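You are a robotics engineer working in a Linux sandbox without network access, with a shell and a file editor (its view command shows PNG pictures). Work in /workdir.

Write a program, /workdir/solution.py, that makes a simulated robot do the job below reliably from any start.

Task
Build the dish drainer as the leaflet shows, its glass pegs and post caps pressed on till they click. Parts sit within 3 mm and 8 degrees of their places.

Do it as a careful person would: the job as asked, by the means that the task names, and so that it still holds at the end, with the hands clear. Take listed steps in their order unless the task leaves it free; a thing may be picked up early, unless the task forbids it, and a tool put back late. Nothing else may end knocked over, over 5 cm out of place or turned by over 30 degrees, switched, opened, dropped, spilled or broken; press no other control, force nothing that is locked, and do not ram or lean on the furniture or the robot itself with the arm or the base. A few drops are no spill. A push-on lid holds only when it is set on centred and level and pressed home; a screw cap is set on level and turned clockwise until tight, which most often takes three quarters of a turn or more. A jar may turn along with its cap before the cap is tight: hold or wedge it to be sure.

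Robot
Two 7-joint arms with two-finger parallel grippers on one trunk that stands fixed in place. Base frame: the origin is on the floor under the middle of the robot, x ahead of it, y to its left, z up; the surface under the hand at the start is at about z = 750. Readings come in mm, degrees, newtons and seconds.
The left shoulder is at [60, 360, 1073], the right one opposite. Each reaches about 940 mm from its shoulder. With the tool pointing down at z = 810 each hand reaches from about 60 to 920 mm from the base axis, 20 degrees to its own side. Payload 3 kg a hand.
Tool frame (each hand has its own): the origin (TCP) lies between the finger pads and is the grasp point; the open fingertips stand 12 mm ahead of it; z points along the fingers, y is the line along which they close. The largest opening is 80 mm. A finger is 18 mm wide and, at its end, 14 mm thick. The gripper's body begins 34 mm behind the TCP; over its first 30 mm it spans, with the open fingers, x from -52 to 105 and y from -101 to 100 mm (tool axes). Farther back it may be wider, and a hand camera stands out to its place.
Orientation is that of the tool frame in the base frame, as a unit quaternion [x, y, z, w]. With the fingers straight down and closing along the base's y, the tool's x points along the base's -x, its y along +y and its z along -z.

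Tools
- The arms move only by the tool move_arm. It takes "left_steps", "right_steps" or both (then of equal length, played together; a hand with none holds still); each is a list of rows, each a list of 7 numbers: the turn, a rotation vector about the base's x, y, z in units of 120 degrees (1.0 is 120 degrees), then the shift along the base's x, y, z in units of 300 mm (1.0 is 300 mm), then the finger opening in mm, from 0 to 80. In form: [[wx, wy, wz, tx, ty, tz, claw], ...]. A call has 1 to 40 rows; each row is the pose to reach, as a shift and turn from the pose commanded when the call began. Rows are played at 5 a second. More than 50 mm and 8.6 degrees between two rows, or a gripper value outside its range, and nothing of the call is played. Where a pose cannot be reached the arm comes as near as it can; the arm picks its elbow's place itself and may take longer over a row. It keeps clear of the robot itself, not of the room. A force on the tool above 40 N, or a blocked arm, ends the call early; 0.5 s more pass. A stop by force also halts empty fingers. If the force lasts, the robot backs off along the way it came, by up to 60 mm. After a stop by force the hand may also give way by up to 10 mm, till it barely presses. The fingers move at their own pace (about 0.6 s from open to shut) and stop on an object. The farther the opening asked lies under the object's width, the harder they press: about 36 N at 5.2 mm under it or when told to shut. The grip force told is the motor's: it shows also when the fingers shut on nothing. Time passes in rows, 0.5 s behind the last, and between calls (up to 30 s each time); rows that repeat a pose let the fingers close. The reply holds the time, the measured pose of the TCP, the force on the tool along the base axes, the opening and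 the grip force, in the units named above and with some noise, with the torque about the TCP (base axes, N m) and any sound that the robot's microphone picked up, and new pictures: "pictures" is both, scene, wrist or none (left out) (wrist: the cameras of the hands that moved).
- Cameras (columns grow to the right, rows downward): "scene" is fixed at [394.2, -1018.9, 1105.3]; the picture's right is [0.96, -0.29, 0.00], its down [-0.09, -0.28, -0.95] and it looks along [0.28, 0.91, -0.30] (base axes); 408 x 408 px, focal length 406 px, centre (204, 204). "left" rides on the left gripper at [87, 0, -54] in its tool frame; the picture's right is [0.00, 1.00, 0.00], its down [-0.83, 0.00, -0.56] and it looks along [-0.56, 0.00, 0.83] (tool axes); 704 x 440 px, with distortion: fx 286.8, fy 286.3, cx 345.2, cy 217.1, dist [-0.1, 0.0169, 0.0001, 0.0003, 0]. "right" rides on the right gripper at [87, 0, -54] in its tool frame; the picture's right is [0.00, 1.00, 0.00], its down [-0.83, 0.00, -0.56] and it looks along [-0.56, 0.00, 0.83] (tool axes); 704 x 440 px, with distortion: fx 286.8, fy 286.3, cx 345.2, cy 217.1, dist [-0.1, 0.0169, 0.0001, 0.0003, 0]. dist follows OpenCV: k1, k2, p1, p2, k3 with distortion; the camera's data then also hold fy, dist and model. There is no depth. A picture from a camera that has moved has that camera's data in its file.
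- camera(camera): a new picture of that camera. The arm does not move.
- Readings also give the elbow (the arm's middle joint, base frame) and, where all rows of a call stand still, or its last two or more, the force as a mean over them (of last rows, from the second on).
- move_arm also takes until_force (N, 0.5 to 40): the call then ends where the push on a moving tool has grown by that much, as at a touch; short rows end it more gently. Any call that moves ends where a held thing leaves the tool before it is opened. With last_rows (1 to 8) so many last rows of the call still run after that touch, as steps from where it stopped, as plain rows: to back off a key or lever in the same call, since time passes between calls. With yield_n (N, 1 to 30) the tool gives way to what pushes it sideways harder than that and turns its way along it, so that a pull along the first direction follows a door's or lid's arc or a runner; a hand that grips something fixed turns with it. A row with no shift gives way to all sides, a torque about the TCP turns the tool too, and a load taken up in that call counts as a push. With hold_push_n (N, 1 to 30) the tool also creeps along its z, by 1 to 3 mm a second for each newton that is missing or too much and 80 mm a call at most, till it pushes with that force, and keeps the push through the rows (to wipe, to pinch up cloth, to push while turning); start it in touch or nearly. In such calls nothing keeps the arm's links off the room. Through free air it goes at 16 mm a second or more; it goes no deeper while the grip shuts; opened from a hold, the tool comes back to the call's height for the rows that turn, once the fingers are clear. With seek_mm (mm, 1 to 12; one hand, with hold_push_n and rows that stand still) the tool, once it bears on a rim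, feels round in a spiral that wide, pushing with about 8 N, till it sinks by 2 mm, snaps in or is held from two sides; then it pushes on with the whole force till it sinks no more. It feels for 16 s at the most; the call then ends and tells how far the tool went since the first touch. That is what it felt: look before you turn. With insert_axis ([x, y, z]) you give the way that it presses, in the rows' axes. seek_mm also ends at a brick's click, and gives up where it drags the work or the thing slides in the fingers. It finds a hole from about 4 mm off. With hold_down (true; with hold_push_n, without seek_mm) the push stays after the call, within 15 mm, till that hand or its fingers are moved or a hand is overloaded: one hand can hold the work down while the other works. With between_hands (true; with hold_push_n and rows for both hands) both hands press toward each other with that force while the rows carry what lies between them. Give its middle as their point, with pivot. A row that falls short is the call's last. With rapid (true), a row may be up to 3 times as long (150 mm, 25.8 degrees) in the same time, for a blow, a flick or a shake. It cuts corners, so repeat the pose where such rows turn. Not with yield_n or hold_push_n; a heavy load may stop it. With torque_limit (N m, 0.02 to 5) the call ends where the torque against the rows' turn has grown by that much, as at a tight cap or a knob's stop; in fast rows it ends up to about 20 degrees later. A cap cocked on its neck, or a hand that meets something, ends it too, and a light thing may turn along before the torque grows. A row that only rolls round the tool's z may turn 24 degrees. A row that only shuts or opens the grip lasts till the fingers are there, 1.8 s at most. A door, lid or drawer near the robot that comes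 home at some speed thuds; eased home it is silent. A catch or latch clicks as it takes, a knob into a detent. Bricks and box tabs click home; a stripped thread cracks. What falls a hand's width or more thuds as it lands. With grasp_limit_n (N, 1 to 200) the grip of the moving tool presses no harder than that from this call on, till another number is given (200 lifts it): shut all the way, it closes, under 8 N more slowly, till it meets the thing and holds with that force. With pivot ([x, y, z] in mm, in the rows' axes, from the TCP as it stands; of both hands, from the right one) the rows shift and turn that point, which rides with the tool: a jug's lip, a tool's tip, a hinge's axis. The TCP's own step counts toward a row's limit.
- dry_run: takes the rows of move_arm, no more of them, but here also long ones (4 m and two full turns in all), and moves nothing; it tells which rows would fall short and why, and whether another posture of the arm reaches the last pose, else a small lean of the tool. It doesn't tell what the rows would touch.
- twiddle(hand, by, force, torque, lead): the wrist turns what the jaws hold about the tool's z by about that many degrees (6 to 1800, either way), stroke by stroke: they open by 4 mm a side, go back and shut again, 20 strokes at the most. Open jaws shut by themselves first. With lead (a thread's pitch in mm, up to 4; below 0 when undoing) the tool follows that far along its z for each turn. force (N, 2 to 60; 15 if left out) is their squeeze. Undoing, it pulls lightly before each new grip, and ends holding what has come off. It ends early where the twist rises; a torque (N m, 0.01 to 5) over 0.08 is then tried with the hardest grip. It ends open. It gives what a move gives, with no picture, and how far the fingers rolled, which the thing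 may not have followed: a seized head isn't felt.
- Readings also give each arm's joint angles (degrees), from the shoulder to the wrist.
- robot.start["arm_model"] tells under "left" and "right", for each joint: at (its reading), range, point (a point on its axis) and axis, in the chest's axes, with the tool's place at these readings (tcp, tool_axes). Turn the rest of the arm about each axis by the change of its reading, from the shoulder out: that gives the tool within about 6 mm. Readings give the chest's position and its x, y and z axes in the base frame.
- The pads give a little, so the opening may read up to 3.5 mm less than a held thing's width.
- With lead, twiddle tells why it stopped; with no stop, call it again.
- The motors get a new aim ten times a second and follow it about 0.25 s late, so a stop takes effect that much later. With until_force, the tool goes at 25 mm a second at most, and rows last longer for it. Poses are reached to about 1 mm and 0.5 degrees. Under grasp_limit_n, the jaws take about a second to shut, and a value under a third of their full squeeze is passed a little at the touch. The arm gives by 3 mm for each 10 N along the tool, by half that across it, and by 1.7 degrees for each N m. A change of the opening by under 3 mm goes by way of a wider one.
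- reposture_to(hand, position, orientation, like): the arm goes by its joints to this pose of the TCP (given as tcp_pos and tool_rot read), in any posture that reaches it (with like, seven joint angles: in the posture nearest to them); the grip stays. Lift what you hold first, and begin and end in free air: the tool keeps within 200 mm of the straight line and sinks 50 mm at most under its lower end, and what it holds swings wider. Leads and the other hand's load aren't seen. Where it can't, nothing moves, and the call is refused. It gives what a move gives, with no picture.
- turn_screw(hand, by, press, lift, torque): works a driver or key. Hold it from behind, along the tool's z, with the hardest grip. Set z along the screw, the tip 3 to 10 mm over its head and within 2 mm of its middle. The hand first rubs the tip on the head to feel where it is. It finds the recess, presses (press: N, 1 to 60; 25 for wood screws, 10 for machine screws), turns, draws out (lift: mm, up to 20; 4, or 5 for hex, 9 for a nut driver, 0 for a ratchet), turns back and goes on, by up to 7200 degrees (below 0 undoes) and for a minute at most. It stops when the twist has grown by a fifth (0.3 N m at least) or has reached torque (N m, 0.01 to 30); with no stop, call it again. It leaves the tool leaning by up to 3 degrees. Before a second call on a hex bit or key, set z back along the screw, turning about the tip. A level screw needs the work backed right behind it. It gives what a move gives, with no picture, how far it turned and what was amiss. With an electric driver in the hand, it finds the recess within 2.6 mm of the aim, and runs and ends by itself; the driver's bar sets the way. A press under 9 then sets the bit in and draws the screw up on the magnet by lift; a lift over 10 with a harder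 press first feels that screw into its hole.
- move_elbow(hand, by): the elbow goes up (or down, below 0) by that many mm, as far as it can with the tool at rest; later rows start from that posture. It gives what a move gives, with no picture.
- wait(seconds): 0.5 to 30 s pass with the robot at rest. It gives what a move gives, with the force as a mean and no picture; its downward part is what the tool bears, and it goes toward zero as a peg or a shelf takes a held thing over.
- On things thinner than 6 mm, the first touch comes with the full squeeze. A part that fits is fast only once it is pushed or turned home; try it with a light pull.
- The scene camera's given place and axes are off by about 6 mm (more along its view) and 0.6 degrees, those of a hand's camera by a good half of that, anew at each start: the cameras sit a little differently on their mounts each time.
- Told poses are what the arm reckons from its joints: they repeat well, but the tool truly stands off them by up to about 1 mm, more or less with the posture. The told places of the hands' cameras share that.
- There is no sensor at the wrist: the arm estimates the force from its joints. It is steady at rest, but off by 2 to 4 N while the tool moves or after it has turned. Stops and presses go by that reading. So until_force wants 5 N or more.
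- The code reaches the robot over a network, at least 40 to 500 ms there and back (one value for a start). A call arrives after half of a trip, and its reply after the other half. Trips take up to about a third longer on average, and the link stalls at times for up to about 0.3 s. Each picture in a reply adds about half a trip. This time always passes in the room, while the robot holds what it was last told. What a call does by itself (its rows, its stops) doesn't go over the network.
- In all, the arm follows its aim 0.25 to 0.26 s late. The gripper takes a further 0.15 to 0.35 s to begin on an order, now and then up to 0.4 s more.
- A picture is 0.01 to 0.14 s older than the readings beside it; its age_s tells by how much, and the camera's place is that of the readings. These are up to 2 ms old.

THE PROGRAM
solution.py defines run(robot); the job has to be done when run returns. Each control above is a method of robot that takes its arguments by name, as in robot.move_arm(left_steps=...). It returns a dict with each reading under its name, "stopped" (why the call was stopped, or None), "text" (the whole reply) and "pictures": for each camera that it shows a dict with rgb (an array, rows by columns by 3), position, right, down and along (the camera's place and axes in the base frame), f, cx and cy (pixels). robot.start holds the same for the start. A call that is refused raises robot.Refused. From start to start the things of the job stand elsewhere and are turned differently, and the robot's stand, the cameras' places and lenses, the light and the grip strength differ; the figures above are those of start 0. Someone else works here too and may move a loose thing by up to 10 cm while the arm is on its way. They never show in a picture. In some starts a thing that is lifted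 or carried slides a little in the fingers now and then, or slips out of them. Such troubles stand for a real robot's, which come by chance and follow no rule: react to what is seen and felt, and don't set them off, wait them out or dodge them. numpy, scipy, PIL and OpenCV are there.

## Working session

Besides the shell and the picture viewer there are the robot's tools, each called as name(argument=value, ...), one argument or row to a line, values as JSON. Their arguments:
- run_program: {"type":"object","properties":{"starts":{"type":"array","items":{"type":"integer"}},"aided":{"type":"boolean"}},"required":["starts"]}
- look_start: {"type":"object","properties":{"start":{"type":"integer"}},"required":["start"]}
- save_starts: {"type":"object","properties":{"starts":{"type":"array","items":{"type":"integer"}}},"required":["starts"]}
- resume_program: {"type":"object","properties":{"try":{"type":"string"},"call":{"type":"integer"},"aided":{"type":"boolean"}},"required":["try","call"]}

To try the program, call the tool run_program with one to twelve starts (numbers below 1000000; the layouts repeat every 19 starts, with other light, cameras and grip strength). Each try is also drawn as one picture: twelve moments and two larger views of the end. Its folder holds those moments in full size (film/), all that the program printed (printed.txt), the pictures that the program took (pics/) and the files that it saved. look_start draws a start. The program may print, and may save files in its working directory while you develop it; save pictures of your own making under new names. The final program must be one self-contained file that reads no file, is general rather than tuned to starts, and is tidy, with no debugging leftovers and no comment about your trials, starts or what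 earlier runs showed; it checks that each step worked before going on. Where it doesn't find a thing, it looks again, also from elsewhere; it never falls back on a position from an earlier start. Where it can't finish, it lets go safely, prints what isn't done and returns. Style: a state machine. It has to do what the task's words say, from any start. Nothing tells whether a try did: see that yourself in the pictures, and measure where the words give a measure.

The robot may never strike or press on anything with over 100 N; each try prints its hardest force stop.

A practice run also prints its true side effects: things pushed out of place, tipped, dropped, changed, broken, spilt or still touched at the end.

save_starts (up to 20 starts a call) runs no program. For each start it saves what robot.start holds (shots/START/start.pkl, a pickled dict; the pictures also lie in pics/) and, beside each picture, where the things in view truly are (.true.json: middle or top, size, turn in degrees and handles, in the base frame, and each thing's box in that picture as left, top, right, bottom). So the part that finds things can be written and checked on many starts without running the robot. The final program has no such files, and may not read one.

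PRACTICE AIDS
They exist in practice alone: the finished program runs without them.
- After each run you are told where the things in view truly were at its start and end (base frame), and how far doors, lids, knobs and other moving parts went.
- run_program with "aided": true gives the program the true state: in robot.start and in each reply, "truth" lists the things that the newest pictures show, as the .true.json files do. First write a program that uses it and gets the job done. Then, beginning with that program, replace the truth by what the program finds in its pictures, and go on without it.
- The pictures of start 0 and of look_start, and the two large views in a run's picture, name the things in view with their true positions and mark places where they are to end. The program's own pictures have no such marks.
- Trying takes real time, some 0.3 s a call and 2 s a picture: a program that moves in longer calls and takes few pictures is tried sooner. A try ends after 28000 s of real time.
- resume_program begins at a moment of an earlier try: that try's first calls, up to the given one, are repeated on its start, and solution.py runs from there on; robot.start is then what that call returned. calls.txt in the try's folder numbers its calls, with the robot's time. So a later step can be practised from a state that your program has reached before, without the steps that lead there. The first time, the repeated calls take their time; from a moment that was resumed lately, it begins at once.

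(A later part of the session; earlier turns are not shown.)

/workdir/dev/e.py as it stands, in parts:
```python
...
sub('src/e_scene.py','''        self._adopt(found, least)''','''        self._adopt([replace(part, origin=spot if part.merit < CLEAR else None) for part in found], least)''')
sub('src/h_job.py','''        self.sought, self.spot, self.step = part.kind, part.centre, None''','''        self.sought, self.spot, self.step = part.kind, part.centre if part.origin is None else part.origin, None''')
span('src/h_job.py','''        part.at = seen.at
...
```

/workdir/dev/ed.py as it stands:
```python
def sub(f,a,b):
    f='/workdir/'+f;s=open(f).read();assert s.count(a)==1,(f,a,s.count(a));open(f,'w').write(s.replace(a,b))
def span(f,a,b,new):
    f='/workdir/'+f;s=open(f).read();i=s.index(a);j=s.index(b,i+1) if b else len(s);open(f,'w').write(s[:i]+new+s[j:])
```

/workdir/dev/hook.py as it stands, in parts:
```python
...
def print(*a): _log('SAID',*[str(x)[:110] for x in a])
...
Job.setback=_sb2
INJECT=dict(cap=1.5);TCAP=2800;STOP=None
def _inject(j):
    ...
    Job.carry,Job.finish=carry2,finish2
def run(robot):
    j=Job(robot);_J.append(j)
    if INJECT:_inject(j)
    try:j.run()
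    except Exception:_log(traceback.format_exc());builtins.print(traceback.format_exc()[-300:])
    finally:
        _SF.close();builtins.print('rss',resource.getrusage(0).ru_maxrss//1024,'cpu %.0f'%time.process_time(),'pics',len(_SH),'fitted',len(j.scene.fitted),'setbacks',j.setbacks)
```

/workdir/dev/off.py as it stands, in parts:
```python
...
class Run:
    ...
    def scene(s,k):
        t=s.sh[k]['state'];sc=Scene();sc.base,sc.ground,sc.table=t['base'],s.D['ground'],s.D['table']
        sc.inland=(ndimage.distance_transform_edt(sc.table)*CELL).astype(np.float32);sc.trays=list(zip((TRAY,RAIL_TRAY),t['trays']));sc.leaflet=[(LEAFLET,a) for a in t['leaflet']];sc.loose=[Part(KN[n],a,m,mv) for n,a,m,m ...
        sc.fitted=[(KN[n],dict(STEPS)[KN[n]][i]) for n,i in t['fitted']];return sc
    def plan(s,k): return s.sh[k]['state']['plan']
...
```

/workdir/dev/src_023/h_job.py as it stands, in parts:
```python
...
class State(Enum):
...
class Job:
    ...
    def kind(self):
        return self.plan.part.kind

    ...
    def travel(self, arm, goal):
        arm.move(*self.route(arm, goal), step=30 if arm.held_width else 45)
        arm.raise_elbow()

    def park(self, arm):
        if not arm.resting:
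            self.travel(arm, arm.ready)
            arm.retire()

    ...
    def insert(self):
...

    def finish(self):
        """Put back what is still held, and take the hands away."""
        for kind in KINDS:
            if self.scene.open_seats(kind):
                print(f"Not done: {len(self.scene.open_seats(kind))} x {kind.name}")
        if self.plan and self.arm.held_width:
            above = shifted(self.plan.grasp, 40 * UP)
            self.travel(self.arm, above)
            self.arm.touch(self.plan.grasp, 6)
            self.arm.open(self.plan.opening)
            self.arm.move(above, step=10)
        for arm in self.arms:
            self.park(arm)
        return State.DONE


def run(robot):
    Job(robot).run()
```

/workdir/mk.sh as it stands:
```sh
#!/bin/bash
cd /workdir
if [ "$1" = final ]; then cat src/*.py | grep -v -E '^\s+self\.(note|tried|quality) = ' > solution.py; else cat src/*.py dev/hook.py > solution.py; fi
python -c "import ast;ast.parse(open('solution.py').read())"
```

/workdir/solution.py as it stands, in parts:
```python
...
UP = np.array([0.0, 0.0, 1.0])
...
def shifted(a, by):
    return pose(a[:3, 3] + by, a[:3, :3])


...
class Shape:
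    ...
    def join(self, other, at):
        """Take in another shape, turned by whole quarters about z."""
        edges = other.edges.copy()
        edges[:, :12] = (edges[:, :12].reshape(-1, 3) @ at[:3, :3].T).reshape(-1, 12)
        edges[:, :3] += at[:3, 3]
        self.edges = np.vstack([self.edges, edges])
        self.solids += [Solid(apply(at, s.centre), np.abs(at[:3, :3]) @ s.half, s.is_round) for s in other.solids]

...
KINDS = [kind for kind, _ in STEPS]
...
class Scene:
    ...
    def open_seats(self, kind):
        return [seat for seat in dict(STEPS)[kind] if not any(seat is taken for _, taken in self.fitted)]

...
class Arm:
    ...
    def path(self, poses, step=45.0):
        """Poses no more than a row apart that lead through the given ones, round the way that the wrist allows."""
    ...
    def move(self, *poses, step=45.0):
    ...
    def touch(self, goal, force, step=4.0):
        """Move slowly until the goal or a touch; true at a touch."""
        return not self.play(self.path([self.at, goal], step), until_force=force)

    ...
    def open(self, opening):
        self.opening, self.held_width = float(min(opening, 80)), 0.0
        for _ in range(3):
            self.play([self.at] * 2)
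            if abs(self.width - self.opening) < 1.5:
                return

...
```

```bash
cd /workdir && python - <<'E'
import sys;sys.path.insert(0,'dev')
from ed import *
span('src/h_job.py','    def finish(self):','def run(robot):','''    def finish(self):
        """Tell how the job stands, put down what is still held, and take the hands away."""
        undone = [f"fitting {len(seats)} x {kind.name}" for kind in KINDS if (seats := self.scene.open_seats(kind))]
        if self.clicks_owed > 0:
            undone.append(f"pressing {self.clicks_owed} x till it clicks")
        print(f"Not done: {', '.join(undone)}." if undone else "The dish drainer is built.")
        if self.plan and self.arm.held_width:
            with suppress(Blocked, self.robot.Refused):
                self.travel(self.arm, shifted(self.plan.grasp, 40 * UP))
            above = self.arm.at
            self.arm.touch(shifted(above, (self.plan.grasp - above)[2, 3] * UP), 6)
            self.arm.open(self.plan.opening)
            self.arm.move(above, step=10)
        for arm in self.arms:
            with suppress(Blocked, self.robot.Refused):
                self.park(arm)
        return State.DONE


''')
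sub('dev/hook.py','INJECT=dict(cap=1.5);TCAP=2800','INJECT={};TCAP=3600')
E
./mk.sh final && python dev/lint.py; awk 'length>120' solution.py; ./mk.sh; df -h /workdir | tail -1; du -sh runs
```

```text
unused []
undefined {'trouble'}
/dev/vda        252G   15G   67G  18% /
12G	runs
```

run_program(
  starts=[200,201,202,203,204,205,206,207,208,209,210,211],
)

```text
start 200: the program ran to its end; ended at 1101 s after 615 calls; force stops 1, the hardest at 40 N; side effects: none; picture: runs/024_start200/film.png
truly, at the start (base frame, mm): drainer base middle [643.0, -80.0, 766.0], turned 177.0 degrees; plate hoop middle [478.0, 209.0, 795.0], turned -2.0 degrees; plate hoop middle [523.0, 207.0, 795.0], turned -2.0 degrees; plate hoop middle [568.0, 205.0, 795.0], turned -2.0 degrees; plate hoop middle [613.0, 203.0, 795.0], turned -2.0 degrees; plate hoop middle [658.0, 201.0, 795.0], turned -2.0 degrees; cutlery cup middle [668.0, 73.0, 794.0], turned 15.0 degrees; corner post middle [480.0, 315.0, 817.0], turned 88.0 degrees; corner post middle [532.0, 313.0, 817.0], turned 88.0 degrees; corner post middle [584.0, 311.0, 817.0], turned 88.0 degrees; corner post middle [636.0, 308.0, 817.0], turned 88.0 degrees; long rail middle [561.0, -230.0, 761.0], turned -3.0 degrees; short rail middle [542.0, -370.0, 772.0], turned -93.0 degrees; long rail middle [605.0, -315.0, 772.0], turned -3.0 degrees; short rail middle [622.0, -415.0, 770.0], turned 89.0 degrees; glass peg middle [688.0, 306.0, 798.0], turned 88.0 degrees
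truly, at the end (base frame, mm): drainer base middle [643.0, -80.0, 766.0], turned 177.0 degrees; plate hoop middle [737.0, -86.0, 797.0], turned -4.0 degrees; plate hoop middle [703.0, -84.0, 797.0], turned -3.0 degrees; plate hoop middle [671.0, -82.0, 797.0], turned -3.0 degrees; plate hoop middle [637.0, -80.0, 797.0], turned -3.0 degrees; plate hoop middle [604.0, -78.0, 797.0], turned 176.0 degrees; cutlery cup middle [553.0, -101.0, 804.0], turned 53.0 degrees; corner post middle [516.0, 3.0, 819.0], turned 42.0 degrees; corner post middle [770.0, -164.0, 819.0], turned 56.0 degrees; corner post middle [506.0, -148.0, 819.0], turned 12.0 degrees; corner post middle [779.0, -12.0, 819.0], turned 176.0 degrees; long rail middle [638.0, -155.0, 851.0], turned -3.0 degrees; short rail middle [774.0, -88.0, 863.0], turned -3.0 degrees; long rail middle [648.0, -4.0, 851.0], turned -4.0 degrees; short rail middle [510.0, -72.0, 863.0], turned 177.0 degrees; glass peg middle [540.0, -34.0, 800.0], turned -32.0 degrees
rss 634 cpu 98 pics 135 fitted 20 setbacks 2

start 201: the program ran to its end; ended at 1512 s after 689 calls; force stops 0; side effects: none; picture: runs/024_start201/film.png
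truly, at the start (base frame, mm): drainer base middle [683.0, 147.0, 766.0], turned -89.0 degrees; plate hoop middle [535.0, 388.0, 795.0], turned 1.0 degrees; plate hoop middle [580.0, 388.0, 795.0], turned 1.0 degrees; plate hoop middle [625.0, 389.0, 795.0], turned 1.0 degrees; plate hoop middle [670.0, 390.0, 795.0], turned 1.0 degrees; plate hoop middle [715.0, 390.0, 795.0], turned 1.0 degrees; cutlery cup middle [868.0, 360.0, 794.0], turned 19.0 degrees; corner post middle [532.0, 494.0, 817.0], turned 91.0 degrees; corner post middle [584.0, 495.0, 817.0], turned 91.0 degrees; corner post middle [635.0, 495.0, 817.0], turned 91.0 degrees; corner post middle [687.0, 496.0, 817.0], turned 91.0 degrees; long rail middle [655.0, -61.0, 772.0], turned 0.0 degrees; short rail middle [559.0, -313.0, 756.0], turned -76.0 degrees; long rail middle [655.0, -113.0, 772.0], turned 0.0 degrees; short rail middle [561.0, -178.0, 772.0], turned 111.0 degrees; glass peg middle [739.0, 496.0, 798.0], turned 91.0 degrees
truly, at the end (base frame, mm): drainer base middle [683.0, 147.0, 766.0], turned -89.0 degrees; plate hoop middle [680.0, 241.0, 797.0], turned -89.0 degrees; plate hoop middle [682.0, 208.0, 797.0], turned -88.0 degrees; plate hoop middle [683.0, 175.0, 797.0], turned -89.0 degrees; plate hoop middle [684.0, 142.0, 797.0], turned -88.0 degrees; plate hoop middle [684.0, 109.0, 797.0], turned -89.0 degrees; cutlery cup middle [711.0, 59.0, 804.0], turned -122.0 degrees; corner post middle [755.0, 281.0, 819.0], turned 62.0 degrees; corner post middle [762.0, 17.0, 819.0], turned -179.0 degrees; corner post middle [610.0, 13.0, 819.0], turned 136.0 degrees; corner post middle [604.0, 277.0, 819.0], turned 62.0 degrees; long rail middle [607.0, 144.0, 851.0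], turned 91.0 degrees; short rail middle [686.0, 15.0, 863.0], turned -88.0 degrees; long rail middle [759.0, 148.0, 851.0], turned -88.0 degrees; short rail middle [680.0, 280.0, 863.0], turned -88.0 degrees; glass peg middle [645.0, 40.0, 800.0], turned -74.0 degrees
rss 784 cpu 160 pics 146 fitted 20 setbacks 0

start 202: the program ran to its end; ended at 1398 s after 678 calls; force stops 0; side effects: none; picture: runs/024_start202/film.png
truly, at the start (base frame, mm): drainer base middle [630.0, 147.0, 766.0], turned -90.0 degrees; plate hoop middle [487.0, 413.0, 795.0], turned -6.0 degrees; plate hoop middle [532.0, 408.0, 795.0], turned -6.0 degrees; plate hoop middle [577.0, 403.0, 795.0], turned -6.0 degrees; plate hoop middle [621.0, 398.0, 795.0], turned -6.0 degrees; plate hoop middle [666.0, 393.0, 795.0], turned -6.0 degrees; cutlery cup middle [600.0, 629.0, 776.0], turned -18.0 degrees; corner post middle [497.0, 519.0, 817.0], turned 84.0 degrees; corner post middle [549.0, 513.0, 817.0], turned 84.0 degrees; corner post middle [600.0, 507.0, 817.0], turned 84.0 degrees; corner post middle [652.0, 501.0, 817.0], turned 84.0 degrees; long rail middle [605.0, -61.0, 772.0], turned 0.0 degrees; short rail middle [479.0, -245.0, 764.0], turned 28.0 degrees; long rail middle [628.0, -113.0, 772.0], turned -4.0 degrees; short rail middle [599.0, -308.0, 761.0], turned -159.0 degrees; glass peg middle [704.0, 496.0, 798.0], turned 84.0 degrees
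truly, at the end (base frame, mm): drainer base middle [630.0, 147.0, 766.0], turned -90.0 degrees; plate hoop middle [630.0, 241.0, 797.0], turned -90.0 degrees; plate hoop middle [630.0, 208.0, 797.0], turned -90.0 degrees; plate hoop middle [630.0, 175.0, 797.0], turned -90.0 degrees; plate hoop middle [630.0, 142.0, 797.0], turned -90.0 degrees; plate hoop middle [630.0, 110.0, 797.0], turned -90.0 degrees; cutlery cup middle [655.0, 59.0, 804.0], turned 85.0 degrees; corner post middle [705.0, 15.0, 819.0], turned 16.0 degrees; corner post middle [554.0, 279.0, 819.0], turned -150.0 degrees; corner post middle [706.0, 279.0, 819.0], turned 135.0 degrees; corner post middle [554.0, 15.0, 819.0], turned 135.0 degrees; long rail middle [554.0, 147.0, 851.0], turned -90.0 degrees; short rail middle [631.0, 279.0, 863.0], turned -90.0 degrees; long rail middle [706.0, 147.0, 851.0], turned 90.0 degrees; short rail middle [630.0, 16.0, 863.0], turned 90.0 degrees; glass peg middle [590.0, 41.0, 800.0], turned 135.0 degrees
rss 632 cpu 118 pics 142 fitted 20 setbacks 1

start 203: the program ran to its end; ended at 1093 s after 595 calls; force stops 0; side effects: none; picture: runs/024_start203/film.png
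truly, at the start (base frame, mm): drainer base middle [649.0, -4.0, 766.0], turned -91.0 degrees; plate hoop middle [506.0, 231.0, 795.0], turned 5.0 degrees; plate hoop middle [551.0, 235.0, 795.0], turned 5.0 degrees; plate hoop middle [596.0, 238.0, 795.0], turned 5.0 degrees; plate hoop middle [641.0, 242.0, 795.0], turned 5.0 degrees; plate hoop middle [686.0, 246.0, 795.0], turned 5.0 degrees; cutlery cup middle [477.0, 88.0, 794.0], turned 27.0 degrees; corner post middle [496.0, 337.0, 817.0], turned 95.0 degrees; corner post middle [548.0, 341.0, 817.0], turned 95.0 degrees; corner post middle [600.0, 345.0, 817.0], turned 95.0 degrees; corner post middle [651.0, 349.0, 817.0], turned 95.0 degrees; long rail middle [553.0, -198.0, 772.0], turned -3.0 degrees; short rail middle [526.0, -317.0, 772.0], turned -93.0 degrees; long rail middle [590.0, -262.0, 772.0], turned -3.0 degrees; short rail middle [493.0, -421.0, 761.0], turned 62.0 degrees; glass peg middle [703.0, 353.0, 798.0], turned 95.0 degrees
truly, at the end (base frame, mm): drainer base middle [648.0, -4.0, 766.0], turned -91.0 degrees; plate hoop middle [647.0, -42.0, 797.0], turned 89.0 degrees; plate hoop middle [649.0, -9.0, 797.0], turned -91.0 degrees; plate hoop middle [648.0, 24.0, 797.0], turned 89.0 degrees; plate hoop middle [650.0, 57.0, 797.0], turned 89.0 degrees; plate hoop middle [651.0, 90.0, 797.0], turned -91.0 degrees; cutlery cup middle [672.0, -93.0, 804.0], turned -22.0 degrees; corner post middle [576.0, 130.0, 819.0], turned 58.0 degrees; corner post middle [569.0, -134.0, 819.0], turned 58.0 degrees; corner post middle [728.0, 126.0, 819.0], turned 133.0 degrees; corner post middle [721.0, -138.0, 819.0], turned 179.0 degrees; long rail middle [725.0, -7.0, 851.0], turned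 89.0 degrees; short rail middle [644.0, -136.0, 863.0], turned -91.0 degrees; long rail middle [573.0, -3.0, 851.0], turned 89.0 degrees; short rail middle [652.0, 127.0, 863.0], turned 89.0 degrees; glass peg middle [606.0, -109.0, 800.0], turned -107.0 degrees
rss 620 cpu 100 pics 128 fitted 20 setbacks 0

start 204: the program ran to its end; ended at 1144 s after 611 calls; force stops 0; side effects: none; picture: runs/024_start204/film.png
truly, at the start (base frame, mm): drainer base middle [636.0, 5.0, 766.0], turned 90.0 degrees; plate hoop middle [535.0, 238.0, 795.0], turned 0.0 degrees; plate hoop middle [580.0, 238.0, 795.0], turned 0.0 degrees; plate hoop middle [625.0, 238.0, 795.0], turned 0.0 degrees; plate hoop middle [670.0, 237.0, 795.0], turned 0.0 degrees; plate hoop middle [715.0, 237.0, 795.0], turned 0.0 degrees; cutlery cup middle [570.0, 474.0, 794.0], turned -31.0 degrees; corner post middle [533.0, 344.0, 817.0], turned 90.0 degrees; corner post middle [585.0, 344.0, 817.0], turned 90.0 degrees; corner post middle [637.0, 344.0, 817.0], turned 90.0 degrees; corner post middle [689.0, 343.0, 817.0], turned 90.0 degrees; long rail middle [636.0, -201.0, 772.0], turned -2.0 degrees; short rail middle [615.0, -304.0, 772.0], turned -82.0 degrees; long rail middle [634.0, -253.0, 772.0], turned -2.0 degrees; short rail middle [577.0, -459.0, 760.0], turned 22.0 degrees; glass peg middle [741.0, 343.0, 798.0], turned 90.0 degrees
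truly, at the end (base frame, mm): drainer base middle [636.0, 5.0, 766.0], turned 90.0 degrees; plate hoop middle [635.0, -89.0, 797.0], turned 90.0 degrees; plate hoop middle [636.0, -56.0, 797.0], turned 90.0 degrees; plate hoop middle [635.0, -23.0, 797.0], turned 90.0 degrees; plate hoop middle [635.0, 10.0, 797.0], turned 90.0 degrees; plate hoop middle [637.0, 43.0, 797.0], turned -90.0 degrees; cutlery cup middle [610.0, 93.0, 804.0], turned 117.0 degrees; corner post middle [713.0, 137.0, 819.0], turned 30.0 degrees; corner post middle [559.0, -127.0, 819.0], turned 30.0 degrees; corner post middle [561.0, 138.0, 819.0], turned 29.0 degrees; corner post middle [711.0, -127.0, 819.0], turned 165.0 degrees; long rail middle [560.0, 6.0, 851.0], turned -90.0 degrees; short rail middle [635.0, -127.0, 863.0], turned -90.0 degrees; long rail middle [712.0, 5.0, 851.0], turned 90.0 degrees; short rail middle [637.0, 137.0, 863.0], turned 89.0 degrees; glass peg middle [677.0, 76.0, 800.0], turned 0.0 degrees
rss 632 cpu 103 pics 132 fitted 20 setbacks 0

start 205: the program ran to its end; ended at 1361 s after 657 calls; force stops 1, the hardest at 40 N; side effects: none; picture: runs/024_start205/film.png
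truly, at the start (base frame, mm): drainer base middle [676.0, -11.0, 766.0], turned -94.0 degrees; plate hoop middle [537.0, 256.0, 795.0], turned -5.0 degrees; plate hoop middle [582.0, 252.0, 795.0], turned -5.0 degrees; plate hoop middle [627.0, 249.0, 795.0], turned -5.0 degrees; plate hoop middle [672.0, 245.0, 795.0], turned -5.0 degrees; plate hoop middle [716.0, 241.0, 795.0], turned -5.0 degrees; cutlery cup middle [787.0, 269.0, 802.0], turned 90.0 degrees; corner post middle [544.0, 362.0, 817.0], turned 85.0 degrees; corner post middle [595.0, 357.0, 817.0], turned 85.0 degrees; corner post middle [647.0, 353.0, 817.0], turned 85.0 degrees; corner post middle [699.0, 349.0, 817.0], turned 85.0 degrees; long rail middle [586.0, -232.0, 772.0], turned 7.0 degrees; short rail middle [665.0, -389.0, 770.0], turned 66.0 degrees; long rail middle [640.0, -288.0, 772.0], turned 0.0 degrees; short rail middle [526.0, -475.0, 766.0], turned -3.0 degrees; glass peg middle [751.0, 345.0, 798.0], turned 85.0 degrees
truly, at the end (base frame, mm): drainer base middle [725.0, -37.0, 766.0], turned -94.0 degrees; plate hoop middle [732.0, 57.0, 797.0], turned 86.0 degrees; plate hoop middle [727.0, -9.0, 797.0], turned 86.0 degrees; plate hoop middle [726.0, -42.0, 797.0], turned 86.0 degrees; plate hoop middle [729.0, 24.0, 797.0], turned -94.0 degrees; plate hoop middle [723.0, -75.0, 797.0], turned -94.0 degrees; cutlery cup middle [744.0, -126.0, 804.0], turned 57.0 degrees; corner post middle [791.0, -174.0, 819.0], turned 131.0 degrees; corner post middle [640.0, -163.0, 819.0], turned 130.0 degrees; corner post middle [659.0, 100.0, 819.0], turned 130.0 degrees; corner post middle [811.0, 89.0, 819.0], turned 175.0 degrees; long rail middle [650.0, -31.0, 851.0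], turned 86.0 degrees; short rail middle [735.0, 95.0, 863.0], turned 86.0 degrees; long rail middle [802.0, -43.0, 851.0], turned 86.0 degrees; short rail middle [715.0, -169.0, 863.0], turned -94.0 degrees; glass peg middle [680.0, -106.0, 800.0], turned -4.0 degrees
rss 621 cpu 114 pics 145 fitted 20 setbacks 1

start 206: the program ran to its end; ended at 1149 s after 610 calls; force stops 0; side effects: none; picture: runs/024_start206/film.png
truly, at the start (base frame, mm): drainer base middle [698.0, 86.0, 766.0], turned -168.0 degrees; plate hoop middle [527.0, 297.0, 795.0], turned 0.0 degrees; plate hoop middle [572.0, 297.0, 795.0], turned 0.0 degrees; plate hoop middle [617.0, 297.0, 795.0], turned 0.0 degrees; plate hoop middle [662.0, 297.0, 795.0], turned 0.0 degrees; plate hoop middle [707.0, 297.0, 795.0], turned 0.0 degrees; cutlery cup middle [796.0, 287.0, 802.0], turned -143.0 degrees; corner post middle [525.0, 403.0, 817.0], turned 90.0 degrees; corner post middle [577.0, 403.0, 817.0], turned 90.0 degrees; corner post middle [629.0, 403.0, 817.0], turned 90.0 degrees; corner post middle [681.0, 403.0, 817.0], turned 90.0 degrees; long rail middle [655.0, -161.0, 772.0], turned 0.0 degrees; short rail middle [498.0, -277.0, 764.0], turned -177.0 degrees; long rail middle [723.0, -212.0, 772.0], turned 173.0 degrees; short rail middle [563.0, -383.0, 762.0], turned -2.0 degrees; glass peg middle [733.0, 403.0, 798.0], turned 90.0 degrees
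truly, at the end (base frame, mm): drainer base middle [698.0, 87.0, 766.0], turned -168.0 degrees; plate hoop middle [661.0, 78.0, 797.0], turned -168.0 degrees; plate hoop middle [693.0, 86.0, 797.0], turned -168.0 degrees; plate hoop middle [725.0, 93.0, 797.0], turned -168.0 degrees; plate hoop middle [758.0, 99.0, 797.0], turned -168.0 degrees; plate hoop middle [790.0, 106.0, 797.0], turned -168.0 degrees; cutlery cup middle [618.0, 43.0, 804.0], turned 153.0 degrees; corner post middle [811.0, 189.0, 819.0], turned 57.0 degrees; corner post middle [552.0, 134.0, 819.0], turned 61.0 degrees; corner post middle [843.0, 40.0, 819.0], turned 162.0 degrees; corner post middle [584.0, -15.0, 819.0], turned 133.0 degrees; long rail middle [682.0, 162.0, 851.0], turned -168.0 degrees; short rail middle [827.0, 115.0, 863.0], turned -167.0 degrees; long rail middle [714.0, 13.0, 851.0], turned -168.0 degrees; short rail middle [569.0, 59.0, 863.0], turned 12.0 degrees; glass peg middle [619.0, 111.0, 800.0], turned -33.0 degrees
rss 797 cpu 159 pics 136 fitted 20 setbacks 1

start 207: the program ran to its end; ended at 2407 s after 1049 calls; force stops 0; side effects: none; picture: runs/024_start207/film.png
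truly, at the start (base frame, mm): drainer base middle [534.0, -5.0, 766.0], turned 1.0 degrees; plate hoop middle [385.0, 256.0, 795.0], turned 1.0 degrees; plate hoop middle [430.0, 257.0, 795.0], turned 1.0 degrees; plate hoop middle [475.0, 258.0, 795.0], turned 1.0 degrees; plate hoop middle [520.0, 259.0, 795.0], turned 1.0 degrees; plate hoop middle [565.0, 260.0, 795.0], turned 1.0 degrees; cutlery cup middle [671.0, 170.0, 794.0], turned 87.0 degrees; corner post middle [380.0, 362.0, 817.0], turned 91.0 degrees; corner post middle [432.0, 363.0, 817.0], turned 91.0 degrees; corner post middle [484.0, 364.0, 817.0], turned 91.0 degrees; corner post middle [536.0, 366.0, 817.0], turned 91.0 degrees; long rail middle [524.0, -170.0, 756.0], turned -178.0 degrees; short rail middle [435.0, -434.0, 756.0], turned -99.0 degrees; long rail middle [555.0, -261.0, 772.0], turned 0.0 degrees; short rail middle [390.0, -331.0, 772.0], turned 102.0 degrees; glass peg middle [588.0, 367.0, 798.0], turned 91.0 degrees
truly, at the end (base frame, mm): drainer base middle [534.0, -6.0, 766.0], turned 1.0 degrees; plate hoop middle [440.0, -8.0, 797.0], turned -179.0 degrees; plate hoop middle [572.0, -6.0, 797.0], turned -179.0 degrees; plate hoop middle [473.0, -7.0, 797.0], turned -179.0 degrees; plate hoop middle [506.0, -6.0, 797.0], turned -179.0 degrees; plate hoop middle [539.0, -5.0, 797.0], turned -179.0 degrees; cutlery cup middle [622.0, 22.0, 804.0], turned 39.0 degrees; corner post middle [401.0, 68.0, 819.0], turned 12.0 degrees; corner post middle [667.0, -79.0, 819.0], turned -102.0 degrees; corner post middle [403.0, -83.0, 819.0], turned -36.0 degrees; corner post middle [665.0, 72.0, 819.0], turned 171.0 degrees; long rail middle [533.0, 70.0, 851.0],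 turned -179.0 degrees; short rail middle [666.0, -4.0, 863.0], turned 1.0 degrees; long rail middle [535.0, -82.0, 851.0], turned 1.0 degrees; short rail middle [402.0, -7.0, 863.0], turned -179.0 degrees; glass peg middle [640.0, -45.0, 800.0], turned 99.0 degrees
rss 703 cpu 760 pics 315 fitted 20 setbacks 18

start 208: the program ran to its end; ended at 1197 s after 512 calls; force stops 0; side effects: drainer post0 on the floor; picture: runs/024_start208/film.png
truly, at the start (base frame, mm): drainer base middle [627.0, 143.0, 766.0], turned -90.0 degrees; plate hoop middle [479.0, 382.0, 795.0], turned -1.0 degrees; plate hoop middle [524.0, 381.0, 795.0], turned -1.0 degrees; plate hoop middle [569.0, 381.0, 795.0], turned -1.0 degrees; plate hoop middle [614.0, 380.0, 795.0], turned -1.0 degrees; plate hoop middle [659.0, 380.0, 795.0], turned -1.0 degrees; cutlery cup middle [471.0, 140.0, 794.0], turned 143.0 degrees; corner post middle [478.0, 488.0, 817.0], turned 89.0 degrees; corner post middle [530.0, 487.0, 817.0], turned 89.0 degrees; corner post middle [582.0, 487.0, 817.0], turned 89.0 degrees; corner post middle [634.0, 486.0, 817.0], turned 89.0 degrees; long rail middle [598.0, -57.0, 772.0], turned -4.0 degrees; short rail middle [531.0, -163.0, 772.0], turned -94.0 degrees; long rail middle [595.0, -109.0, 772.0], turned -4.0 degrees; short rail middle [590.0, -314.0, 764.0], turned -170.0 degrees; glass peg middle [686.0, 486.0, 798.0], turned 89.0 degrees
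truly, at the end (base frame, mm): drainer base middle [626.0, 143.0, 766.0], turned -90.0 degrees; plate hoop middle [627.0, 171.0, 797.0], turned -90.0 degrees; plate hoop middle [627.0, 237.0, 797.0], turned -90.0 degrees; plate hoop middle [626.0, 205.0, 797.0], turned -90.0 degrees; plate hoop middle [627.0, 139.0, 797.0], turned -90.0 degrees; plate hoop middle [626.0, 106.0, 797.0], turned -90.0 degrees; cutlery cup middle [653.0, 56.0, 804.0], turned 89.0 degrees; corner post middle [160.0, -216.0, 8.0], turned 101.0 degrees; corner post middle [551.0, 276.0, 819.0], turned 60.0 degrees; corner post middle [702.0, 275.0, 819.0], turned 135.0 degrees; corner post middle [550.0, 12.0, 819.0], turned 135.0 degrees; long rail middle [830.0, 451.0, 756.0], turned -105.0 degrees; short rail middle [531.0, -163.0, 772.0], turned -94.0 degrees; long rail middle [595.0, -109.0, 772.0], turned -4.0 degrees; short rail middle [590.0, -314.0, 764.0], turned -170.0 degrees; glass peg middle [586.0, 37.0, 800.0], turned 136.0 degrees
rss 656 cpu 361 pics 142 fitted 11 setbacks 5

start 209: the program ran to its end; ended at 1047 s after 601 calls; force stops 0; side effects: none; picture: runs/024_start209/film.png
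truly, at the start (base frame, mm): drainer base middle [669.0, -48.0, 766.0], turned 180.0 degrees; plate hoop middle [527.0, 197.0, 795.0], turned 0.0 degrees; plate hoop middle [572.0, 197.0, 795.0], turned 0.0 degrees; plate hoop middle [617.0, 197.0, 795.0], turned 0.0 degrees; plate hoop middle [662.0, 197.0, 795.0], turned 0.0 degrees; plate hoop middle [707.0, 197.0, 795.0], turned 0.0 degrees; cutlery cup middle [797.0, 248.0, 802.0], turned -2.0 degrees; corner post middle [525.0, 303.0, 817.0], turned 90.0 degrees; corner post middle [577.0, 303.0, 817.0], turned 90.0 degrees; corner post middle [629.0, 303.0, 817.0], turned 90.0 degrees; corner post middle [681.0, 303.0, 817.0], turned 90.0 degrees; long rail middle [654.0, -223.0, 761.0], turned 164.0 degrees; short rail middle [586.0, -381.0, 772.0], turned -91.0 degrees; long rail middle [646.0, -323.0, 772.0], turned -1.0 degrees; short rail middle [569.0, -520.0, 756.0], turned 122.0 degrees; glass peg middle [733.0, 303.0, 798.0], turned 90.0 degrees
truly, at the end (base frame, mm): drainer base middle [669.0, -48.0, 766.0], turned 179.0 degrees; plate hoop middle [631.0, -48.0, 797.0], turned -1.0 degrees; plate hoop middle [697.0, -48.0, 797.0], turned -1.0 degrees; plate hoop middle [763.0, -49.0, 797.0], turned -1.0 degrees; plate hoop middle [664.0, -47.0, 797.0], turned -1.0 degrees; plate hoop middle [730.0, -48.0, 797.0], turned 0.0 degrees; cutlery cup middle [581.0, -72.0, 804.0], turned -42.0 degrees; corner post middle [800.0, -125.0, 819.0], turned 14.0 degrees; corner post middle [536.0, -122.0, 819.0], turned 44.0 degrees; corner post middle [538.0, 30.0, 819.0], turned 44.0 degrees; corner post middle [802.0, 27.0, 819.0], turned -180.0 degrees; long rail middle [670.0, 29.0, 851.0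], turned -1.0 degrees; short rail middle [537.0, -46.0, 863.0], turned -1.0 degrees; long rail middle [669.0, -124.0, 851.0], turned -1.0 degrees; short rail middle [801.0, -50.0, 863.0], turned 179.0 degrees; glass peg middle [564.0, -7.0, 800.0], turned 121.0 degrees
rss 618 cpu 91 pics 131 fitted 20 setbacks 1

start 210: the program ran to its end; ended at 1175 s after 620 calls; force stops 0; side effects: none; picture: runs/024_start210/film.png
truly, at the start (base frame, mm): drainer base middle [633.0, 56.0, 766.0], turned -165.0 degrees; plate hoop middle [477.0, 297.0, 795.0], turned 0.0 degrees; plate hoop middle [522.0, 297.0, 795.0], turned 0.0 degrees; plate hoop middle [567.0, 297.0, 795.0], turned 0.0 degrees; plate hoop middle [612.0, 297.0, 795.0], turned 0.0 degrees; plate hoop middle [657.0, 297.0, 795.0], turned 0.0 degrees; cutlery cup middle [798.0, 345.0, 794.0], turned -76.0 degrees; corner post middle [475.0, 403.0, 817.0], turned 90.0 degrees; corner post middle [527.0, 403.0, 817.0], turned 90.0 degrees; corner post middle [579.0, 403.0, 817.0], turned 90.0 degrees; corner post middle [631.0, 403.0, 817.0], turned 90.0 degrees; long rail middle [424.0, -161.0, 756.0], turned 91.0 degrees; short rail middle [540.0, -275.0, 772.0], turned -91.0 degrees; long rail middle [601.0, -218.0, 772.0], turned -1.0 degrees; short rail middle [488.0, -377.0, 756.0], turned 80.0 degrees; glass peg middle [683.0, 403.0, 798.0], turned 90.0 degrees
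truly, at the end (base frame, mm): drainer base middle [633.0, 57.0, 766.0], turned -165.0 degrees; plate hoop middle [596.0, 47.0, 797.0], turned -165.0 degrees; plate hoop middle [628.0, 56.0, 797.0], turned -165.0 degrees; plate hoop middle [660.0, 64.0, 797.0], turned -165.0 degrees; plate hoop middle [724.0, 80.0, 797.0], turned -165.0 degrees; plate hoop middle [692.0, 72.0, 797.0], turned -165.0 degrees; cutlery cup middle [554.0, 9.0, 804.0], turned 47.0 degrees; corner post middle [486.0, 97.0, 819.0], turned -16.0 degrees; corner post middle [741.0, 163.0, 819.0], turned 106.0 degrees; corner post middle [525.0, -51.0, 819.0], turned -15.0 degrees; corner post middle [780.0, 17.0, 819.0], turned 164.0 degrees; long rail middle [613.0, 130.0, 851.0], turned -165.0 degrees; short rail middle [505.0, 23.0, 863.0], turned 15.0 degrees; long rail middle [652.0, -17.0, 851.0], turned 15.0 degrees; short rail middle [761.0, 90.0, 863.0], turned -165.0 degrees; glass peg middle [553.0, 77.0, 800.0], turned 136.0 degrees
rss 625 cpu 110 pics 136 fitted 20 setbacks 1

start 211: the program ran to its end; ended at 1314 s after 662 calls; force stops 0; side effects: none; picture: runs/024_start211/film.png
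truly, at the start (base frame, mm): drainer base middle [661.0, -20.0, 766.0], turned 14.0 degrees; plate hoop middle [542.0, 241.0, 795.0], turned -2.0 degrees; plate hoop middle [587.0, 239.0, 795.0], turned -2.0 degrees; plate hoop middle [632.0, 237.0, 795.0], turned -2.0 degrees; plate hoop middle [677.0, 236.0, 795.0], turned -2.0 degrees; plate hoop middle [722.0, 234.0, 795.0], turned -2.0 degrees; cutlery cup middle [589.0, 438.0, 794.0], turned 158.0 degrees; corner post middle [543.0, 347.0, 817.0], turned 88.0 degrees; corner post middle [595.0, 345.0, 817.0], turned 88.0 degrees; corner post middle [647.0, 343.0, 817.0], turned 88.0 degrees; corner post middle [699.0, 341.0, 817.0], turned 88.0 degrees; long rail middle [655.0, -211.0, 772.0], turned 0.0 degrees; short rail middle [595.0, -321.0, 772.0], turned -90.0 degrees; long rail middle [655.0, -263.0, 772.0], turned 0.0 degrees; short rail middle [536.0, -444.0, 761.0], turned 132.0 degrees; glass peg middle [751.0, 339.0, 798.0], turned 88.0 degrees
truly, at the end (base frame, mm): drainer base middle [661.0, -20.0, 766.0], turned 13.0 degrees; plate hoop middle [602.0, -34.0, 797.0], turned -166.0 degrees; plate hoop middle [635.0, -27.0, 797.0], turned -167.0 degrees; plate hoop middle [570.0, -42.0, 797.0], turned -166.0 degrees; plate hoop middle [666.0, -19.0, 797.0], turned -166.0 degrees; plate hoop middle [699.0, -12.0, 797.0], turned -166.0 degrees; cutlery cup middle [741.0, 25.0, 804.0], turned -103.0 degrees; corner post middle [516.0, 23.0, 819.0], turned 163.0 degrees; corner post middle [551.0, -125.0, 820.0], turned 164.0 degrees; corner post middle [772.0, 85.0, 819.0], turned 133.0 degrees; corner post middle [807.0, -63.0, 819.0], turned -166.0 degrees; long rail middle [679.0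, -94.0, 851.0], turned 13.0 degrees; short rail middle [790.0, 10.0, 863.0], turned 13.0 degrees; long rail middle [645.0, 54.0, 851.0], turned 13.0 degrees; short rail middle [533.0, -51.0, 863.0], turned -167.0 degrees; glass peg middle [741.0, -42.0, 800.0], turned -31.0 degrees
rss 625 cpu 135 pics 147 fitted 20 setbacks 2
```

```bash
cd /workdir; for s in 200 201 202 203 204 205 206 207 208 209 210 211; do echo "== $s snaps $(grep -c snap runs/024_start$s/log.txt) pops $(grep -c "pop" runs/024_start$s/log.txt)"; grep -E "SAID|force" runs/024_start$s/log.txt | cut -c1-200 | uniq -c; done
```

```text
== 200 snaps 6 pops 0
      1    ! left 348.70 snap stopped in row 10 (left hand): the force on the tool changed by as much as was asked; the commanded pose now lies on the row's lin (540.50 -33.60 824.30) 12.90
      1    ! left 391.50 snap stopped in row 10 (left hand): the force on the tool changed by as much as was asked; the commanded pose now lies on the row's lin (574.10 -36.00 825.30) 12.90
      1    ! right 855.80 None stopped in row 1 (right hand): the force on the tool passed its limit at 40 N (the readings are from after the stop); the commande (857.80 -351.10 764.70) 28.90
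      1 SAID Setback: post cap: the fingers shut to 28.9 mm
      1 SAID Setback: post cap: it has moved
      1    ! right 1040.40 snap stopped in row 7 (right hand): the force on the tool changed by as much as was asked; the commanded pose now lies on the row's lin (506.00 -148.60 899.00) 0.00
      1    ! left 1060.60 snap stopped in row 6 (left hand): the force on the tool changed by as much as was asked; the commanded pose now lies on the row's line (515.50 4.40 898.70) 0.00
      1    ! right 1081.20 snap stopped in row 6 (right hand): the force on the tool changed by as much as was asked; the commanded pose now lies on the row's lin (781.40 -11.50 901.10) 0.00
      1    ! right 1094.10 snap stopped in row 7 (right hand): the force on the tool changed by as much as was asked; the commanded pose now lies on the row's lin (769.80 -164.60 899.20) 0.00
      1 SAID The dish drainer is built.
== 201 snaps 6 pops 0
      1    ! left 579.00 snap stopped in row 11 (left hand): the force on the tool changed by as much as was asked; the commanded pose now lies on the row's lin (645.90 38.90 825.70) 12.90
      1    ! left 633.20 snap stopped in row 11 (left hand): the force on the tool changed by as much as was asked; the commanded pose now lies on the row's lin (645.10 72.70 825.60) 12.90
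      1    ! left 1439.80 snap stopped in row 7 (left hand): the force on the tool changed by as much as was asked; the commanded pose now lies on the row's line (766.50 14.80 901.70) 0.00
      1    ! right 1462.80 snap stopped in row 8 (right hand): the force on the tool changed by as much as was asked; the commanded pose now lies on the row's lin (610.90 12.90 898.50) 0.00
      1    ! left 1487.30 snap stopped in row 8 (left hand): the force on the tool changed by as much as was asked; the commanded pose now lies on the row's line (605.30 276.80 899.70) 0.00
      1    ! left 1502.80 snap stopped in row 7 (left hand): the force on the tool changed by as much as was asked; the commanded pose now lies on the row's line (756.00 280.00 899.90) 0.00
      1 SAID The dish drainer is built.
== 202 snaps 6 pops 0
      1 SAID Setback: a post cap lies otherwise than it seemed
      1    ! left 554.70 snap stopped in row 10 (left hand): the force on the tool changed by as much as was asked; the commanded pose now lies on the row's lin (590.40 40.50 824.20) 12.90
      1    ! left 600.50 snap stopped in row 9 (left hand): the force on the tool changed by as much as was asked; the commanded pose now lies on the row's line (589.70 73.90 823.90) 12.90
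      1    ! left 1333.30 snap stopped in row 7 (left hand): the force on the tool changed by as much as was asked; the commanded pose now lies on the row's line (705.30 14.40 898.60) 0.00
      1    ! right 1355.90 snap stopped in row 7 (right hand): the force on the tool changed by as much as was asked; the commanded pose now lies on the row's lin (554.90 15.30 899.00) 0.00
      1    ! left 1377.10 snap stopped in row 6 (left hand): the force on the tool changed by as much as was asked; the commanded pose now lies on the row's line (554.40 278.40 898.70) 0.00
      1    ! left 1389.40 snap stopped in row 8 (left hand): the force on the tool changed by as much as was asked; the commanded pose now lies on the row's line (706.10 278.50 898.70) 0.00
      1 SAID The dish drainer is built.
== 203 snaps 6 pops 0
      1    ! left 386.10 snap stopped in row 11 (left hand): the force on the tool changed by as much as was asked; the commanded pose now lies on the row's lin (606.30 -110.10 824.80) 12.90
      1    ! left 434.70 snap stopped in row 11 (left hand): the force on the tool changed by as much as was asked; the commanded pose now lies on the row's lin (608.20 -75.80 825.50) 12.90
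      1    ! right 1044.40 snap stopped in row 7 (right hand): the force on the tool changed by as much as was asked; the commanded pose now lies on the row's lin (722.50 -138.10 899.20) 0.00
      1    ! right 1056.90 snap stopped in row 7 (right hand): the force on the tool changed by as much as was asked; the commanded pose now lies on the row's lin (569.50 -134.40 899.10) 0.00
      1    ! left 1075.50 snap stopped in row 7 (left hand): the force on the tool changed by as much as was asked; the commanded pose now lies on the row's line (577.50 127.70 899.40) 0.00
      1    ! left 1086.30 snap stopped in row 7 (left hand): the force on the tool changed by as much as was asked; the commanded pose now lies on the row's line (729.70 124.10 899.70) 0.00
      1 SAID The dish drainer is built.
== 204 snaps 6 pops 0
      1    ! left 366.10 snap stopped in row 10 (left hand): the force on the tool changed by as much as was asked; the commanded pose now lies on the row's lin (676.80 76.10 825.10) 12.90
      1    ! left 408.70 snap stopped in row 10 (left hand): the force on the tool changed by as much as was asked; the commanded pose now lies on the row's lin (677.10 109.10 825.20) 12.90
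      1    ! left 1086.70 snap stopped in row 7 (left hand): the force on the tool changed by as much as was asked; the commanded pose now lies on the row's line (560.80 137.20 898.70) 0.00
      1    ! left 1098.50 snap stopped in row 7 (left hand): the force on the tool changed by as much as was asked; the commanded pose now lies on the row's line (713.00 135.80 898.60) 0.00
      1    ! right 1116.70 snap stopped in row 7 (right hand): the force on the tool changed by as much as was asked; the commanded pose now lies on the row's lin (711.90 -126.70 899.40) 0.00
      1    ! left 1136.70 snap stopped in row 9 (left hand): the force on the tool changed by as much as was asked; the commanded pose now lies on the row's line (559.20 -127.20 898.80) 0.00
      1 SAID The dish drainer is built.
== 205 snaps 6 pops 0
      1    ! right 86.20 None stopped in row 1 (right hand): the force on the tool passed its limit at 40 N (the readings are from after the stop); the commande (843.80 -151.00 764.10) 19.80
      1 SAID Setback: the drainer is not where it was
      1    ! left 488.50 snap stopped in row 11 (left hand): the force on the tool changed by as much as was asked; the commanded pose now lies on the row's lin (677.40 -140.40 830.00) 12.70
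      1    ! left 548.40 snap stopped in row 11 (left hand): the force on the tool changed by as much as was asked; the commanded pose now lies on the row's lin (679.60 -106.10 824.70) 13.10
      1    ! right 1298.10 snap stopped in row 8 (right hand): the force on the tool changed by as much as was asked; the commanded pose now lies on the row's lin (791.70 -175.00 898.60) 0.00
      1    ! right 1312.20 snap stopped in row 7 (right hand): the force on the tool changed by as much as was asked; the commanded pose now lies on the row's lin (639.90 -163.80 898.60) 0.00
      1    ! left 1334.40 snap stopped in row 7 (left hand): the force on the tool changed by as much as was asked; the commanded pose now lies on the row's line (660.90 101.10 898.80) 0.00
      1    ! left 1352.40 snap stopped in row 8 (left hand): the force on the tool changed by as much as was asked; the commanded pose now lies on the row's line (813.80 89.50 900.80) 0.00
      1 SAID The dish drainer is built.
== 206 snaps 6 pops 0
      1    ! left 372.40 snap stopped in row 10 (left hand): the force on the tool changed by as much as was asked; the commanded pose now lies on the row's lin (619.10 110.30 824.40) 12.90
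      1    ! left 414.90 snap stopped in row 10 (left hand): the force on the tool changed by as much as was asked; the commanded pose now lies on the row's lin (587.90 103.70 824.90) 12.90
      1 SAID Setback: post cap: it has moved
      1    ! left 1106.00 snap stopped in row 7 (left hand): the force on the tool changed by as much as was asked; the commanded pose now lies on the row's line (583.90 -15.30 898.90) 0.00
      1    ! left 1118.00 snap stopped in row 7 (left hand): the force on the tool changed by as much as was asked; the commanded pose now lies on the row's line (553.40 134.30 899.00) 0.00
      1    ! left 1131.30 snap stopped in row 7 (left hand): the force on the tool changed by as much as was asked; the commanded pose now lies on the row's line (812.90 188.20 900.80) 0.00
      1    ! left 1142.40 snap stopped in row 8 (left hand): the force on the tool changed by as much as was asked; the commanded pose now lies on the row's line (845.70 39.70 901.80) 0.00
      1 SAID The dish drainer is built.
== 207 snaps 6 pops 0
      1 SAID Setback: the plate hoop slipped out of the fingers
      1 SAID Setback: a plate hoop is not where it was seen
      2 SAID Setback: a plate hoop has been moved
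      1 SAID Setback: a corner post has been moved
      1 SAID Setback: a glass peg has been moved
      2 SAID Setback: a corner post has been moved
      1 SAID Setback: a glass peg has been moved
      2 SAID Setback: a corner post has been moved
      1 SAID Setback: a plate hoop has been moved
      2 SAID Setback: a corner post has been moved
      1    ! left 1412.60 snap stopped in row 11 (left hand): the force on the tool changed by as much as was asked; the commanded pose now lies on the row's lin (607.80 -44.90 824.10) 13.00
      1 SAID Setback: a glass peg is not where it was seen
      1    ! left 1482.50 snap stopped in row 11 (left hand): the force on the tool changed by as much as was asked; the commanded pose now lies on the row's lin (640.50 -45.10 830.00) 12.50
      3 SAID Setback: a corner post is not where it was seen
      1    ! left 2349.40 snap stopped in row 8 (left hand): the force on the tool changed by as much as was asked; the commanded pose now lies on the row's line (665.40 71.90 898.40) 0.00
      1    ! right 2368.60 snap stopped in row 7 (right hand): the force on the tool changed by as much as was asked; the commanded pose now lies on the row's lin (667.00 -80.40 898.40) 0.00
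      1    ! right 2379.70 snap stopped in row 6 (right hand): the force on the tool changed by as much as was asked; the commanded pose now lies on the row's lin (402.90 -83.50 898.40) 0.00
      1    ! left 2399.00 snap stopped in row 7 (left hand): the force on the tool changed by as much as was asked; the commanded pose now lies on the row's line (400.80 67.80 898.40) 0.00
      1 SAID The dish drainer is built.
== 208 snaps 2 pops 0
      1    ! left 412.30 snap stopped in row 11 (left hand): the force on the tool changed by as much as was asked; the commanded pose now lies on the row's lin (587.40 36.40 823.20) 12.90
      1    ! left 454.50 snap stopped in row 11 (left hand): the force on the tool changed by as much as was asked; the commanded pose now lies on the row's lin (586.80 70.60 824.50) 12.90
      1 SAID Setback: the corner post slipped out of the fingers
      1 SAID A corner post was not found.
      1 SAID Setback: no corner post is at hand
      1 SAID A corner post was not found.
      1 SAID Setback: no corner post is at hand
      1 SAID A corner post was not found.
      1 SAID Setback: no corner post is at hand
      1 SAID A corner post was not found.
      1 SAID Setback: no corner post is at hand
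      1 SAID Not done: fitting 1 x corner post, fitting 2 x long rail, fitting 2 x short rail, fitting 4 x post cap.
== 209 snaps 6 pops 0
      1 SAID Setback: the plate hoop stopped 18 mm above its seat
      1    ! left 354.80 snap stopped in row 11 (left hand): the force on the tool changed by as much as was asked; the commanded pose now lies on the row's lin (566.00 -7.30 824.70) 13.00
      1    ! left 392.40 snap stopped in row 11 (left hand): the force on the tool changed by as much as was asked; the commanded pose now lies on the row's lin (598.40 -7.30 824.40) 13.00
      1    ! left 995.40 snap stopped in row 9 (left hand): the force on the tool changed by as much as was asked; the commanded pose now lies on the row's line (536.90 -121.30 898.90) 0.00
      1    ! left 1007.50 snap stopped in row 7 (left hand): the force on the tool changed by as much as was asked; the commanded pose now lies on the row's line (538.10 29.70 898.80) 0.00
      1    ! left 1021.50 snap stopped in row 8 (left hand): the force on the tool changed by as much as was asked; the commanded pose now lies on the row's line (803.70 26.10 900.60) 0.00
      1    ! right 1039.70 snap stopped in row 9 (right hand): the force on the tool changed by as much as was asked; the commanded pose now lies on the row's lin (801.40 -125.10 900.30) 0.00
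      1 SAID The dish drainer is built.
== 210 snaps 6 pops 0
      1    ! left 307.60 snap stopped in row 10 (left hand): the force on the tool changed by as much as was asked; the commanded pose now lies on the row's lin (554.40 76.10 825.00) 12.80
      1    ! left 349.40 snap stopped in row 10 (left hand): the force on the tool changed by as much as was asked; the commanded pose now lies on the row's lin (521.70 67.70 825.00) 12.80
      1 SAID Setback: the drainer is not where it was
      1    ! right 1121.40 snap stopped in row 7 (right hand): the force on the tool changed by as much as was asked; the commanded pose now lies on the row's lin (524.60 -49.80 898.80) 0.00
      1    ! left 1141.10 snap stopped in row 8 (left hand): the force on the tool changed by as much as was asked; the commanded pose now lies on the row's line (486.20 95.90 899.10) 0.00
      1    ! left 1154.00 snap stopped in row 7 (left hand): the force on the tool changed by as much as was asked; the commanded pose now lies on the row's line (741.70 163.70 899.30) 0.00
      1    ! left 1169.10 snap stopped in row 7 (left hand): the force on the tool changed by as much as was asked; the commanded pose now lies on the row's line (781.60 15.00 901.10) 0.00
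      1 SAID The dish drainer is built.
== 211 snaps 6 pops 0
      1    ! left 378.40 snap stopped in row 11 (left hand): the force on the tool changed by as much as was asked; the commanded pose now lies on the row's lin (741.10 -42.80 824.30) 12.80
      1 SAID Setback: no short rail is at hand
      1 SAID Setback: a post cap has been moved
      1    ! left 1246.50 snap stopped in row 8 (left hand): the force on the tool changed by as much as was asked; the commanded pose now lies on the row's line (774.80 83.80 901.00) 0.00
      1    ! right 1265.40 snap stopped in row 7 (right hand): the force on the tool changed by as much as was asked; the commanded pose now lies on the row's lin (809.60 -62.70 900.50) 0.00
      1    ! left 1285.20 snap stopped in row 8 (left hand): the force on the tool changed by as much as was asked; the commanded pose now lies on the row's line (550.60 -125.80 898.90) 0.00
      1    ! right 1306.40 snap stopped in row 7 (right hand): the force on the tool changed by as much as was asked; the commanded pose now lies on the row's lin (516.40 23.10 898.40) 0.00
      1 SAID The dish drainer is built.
```

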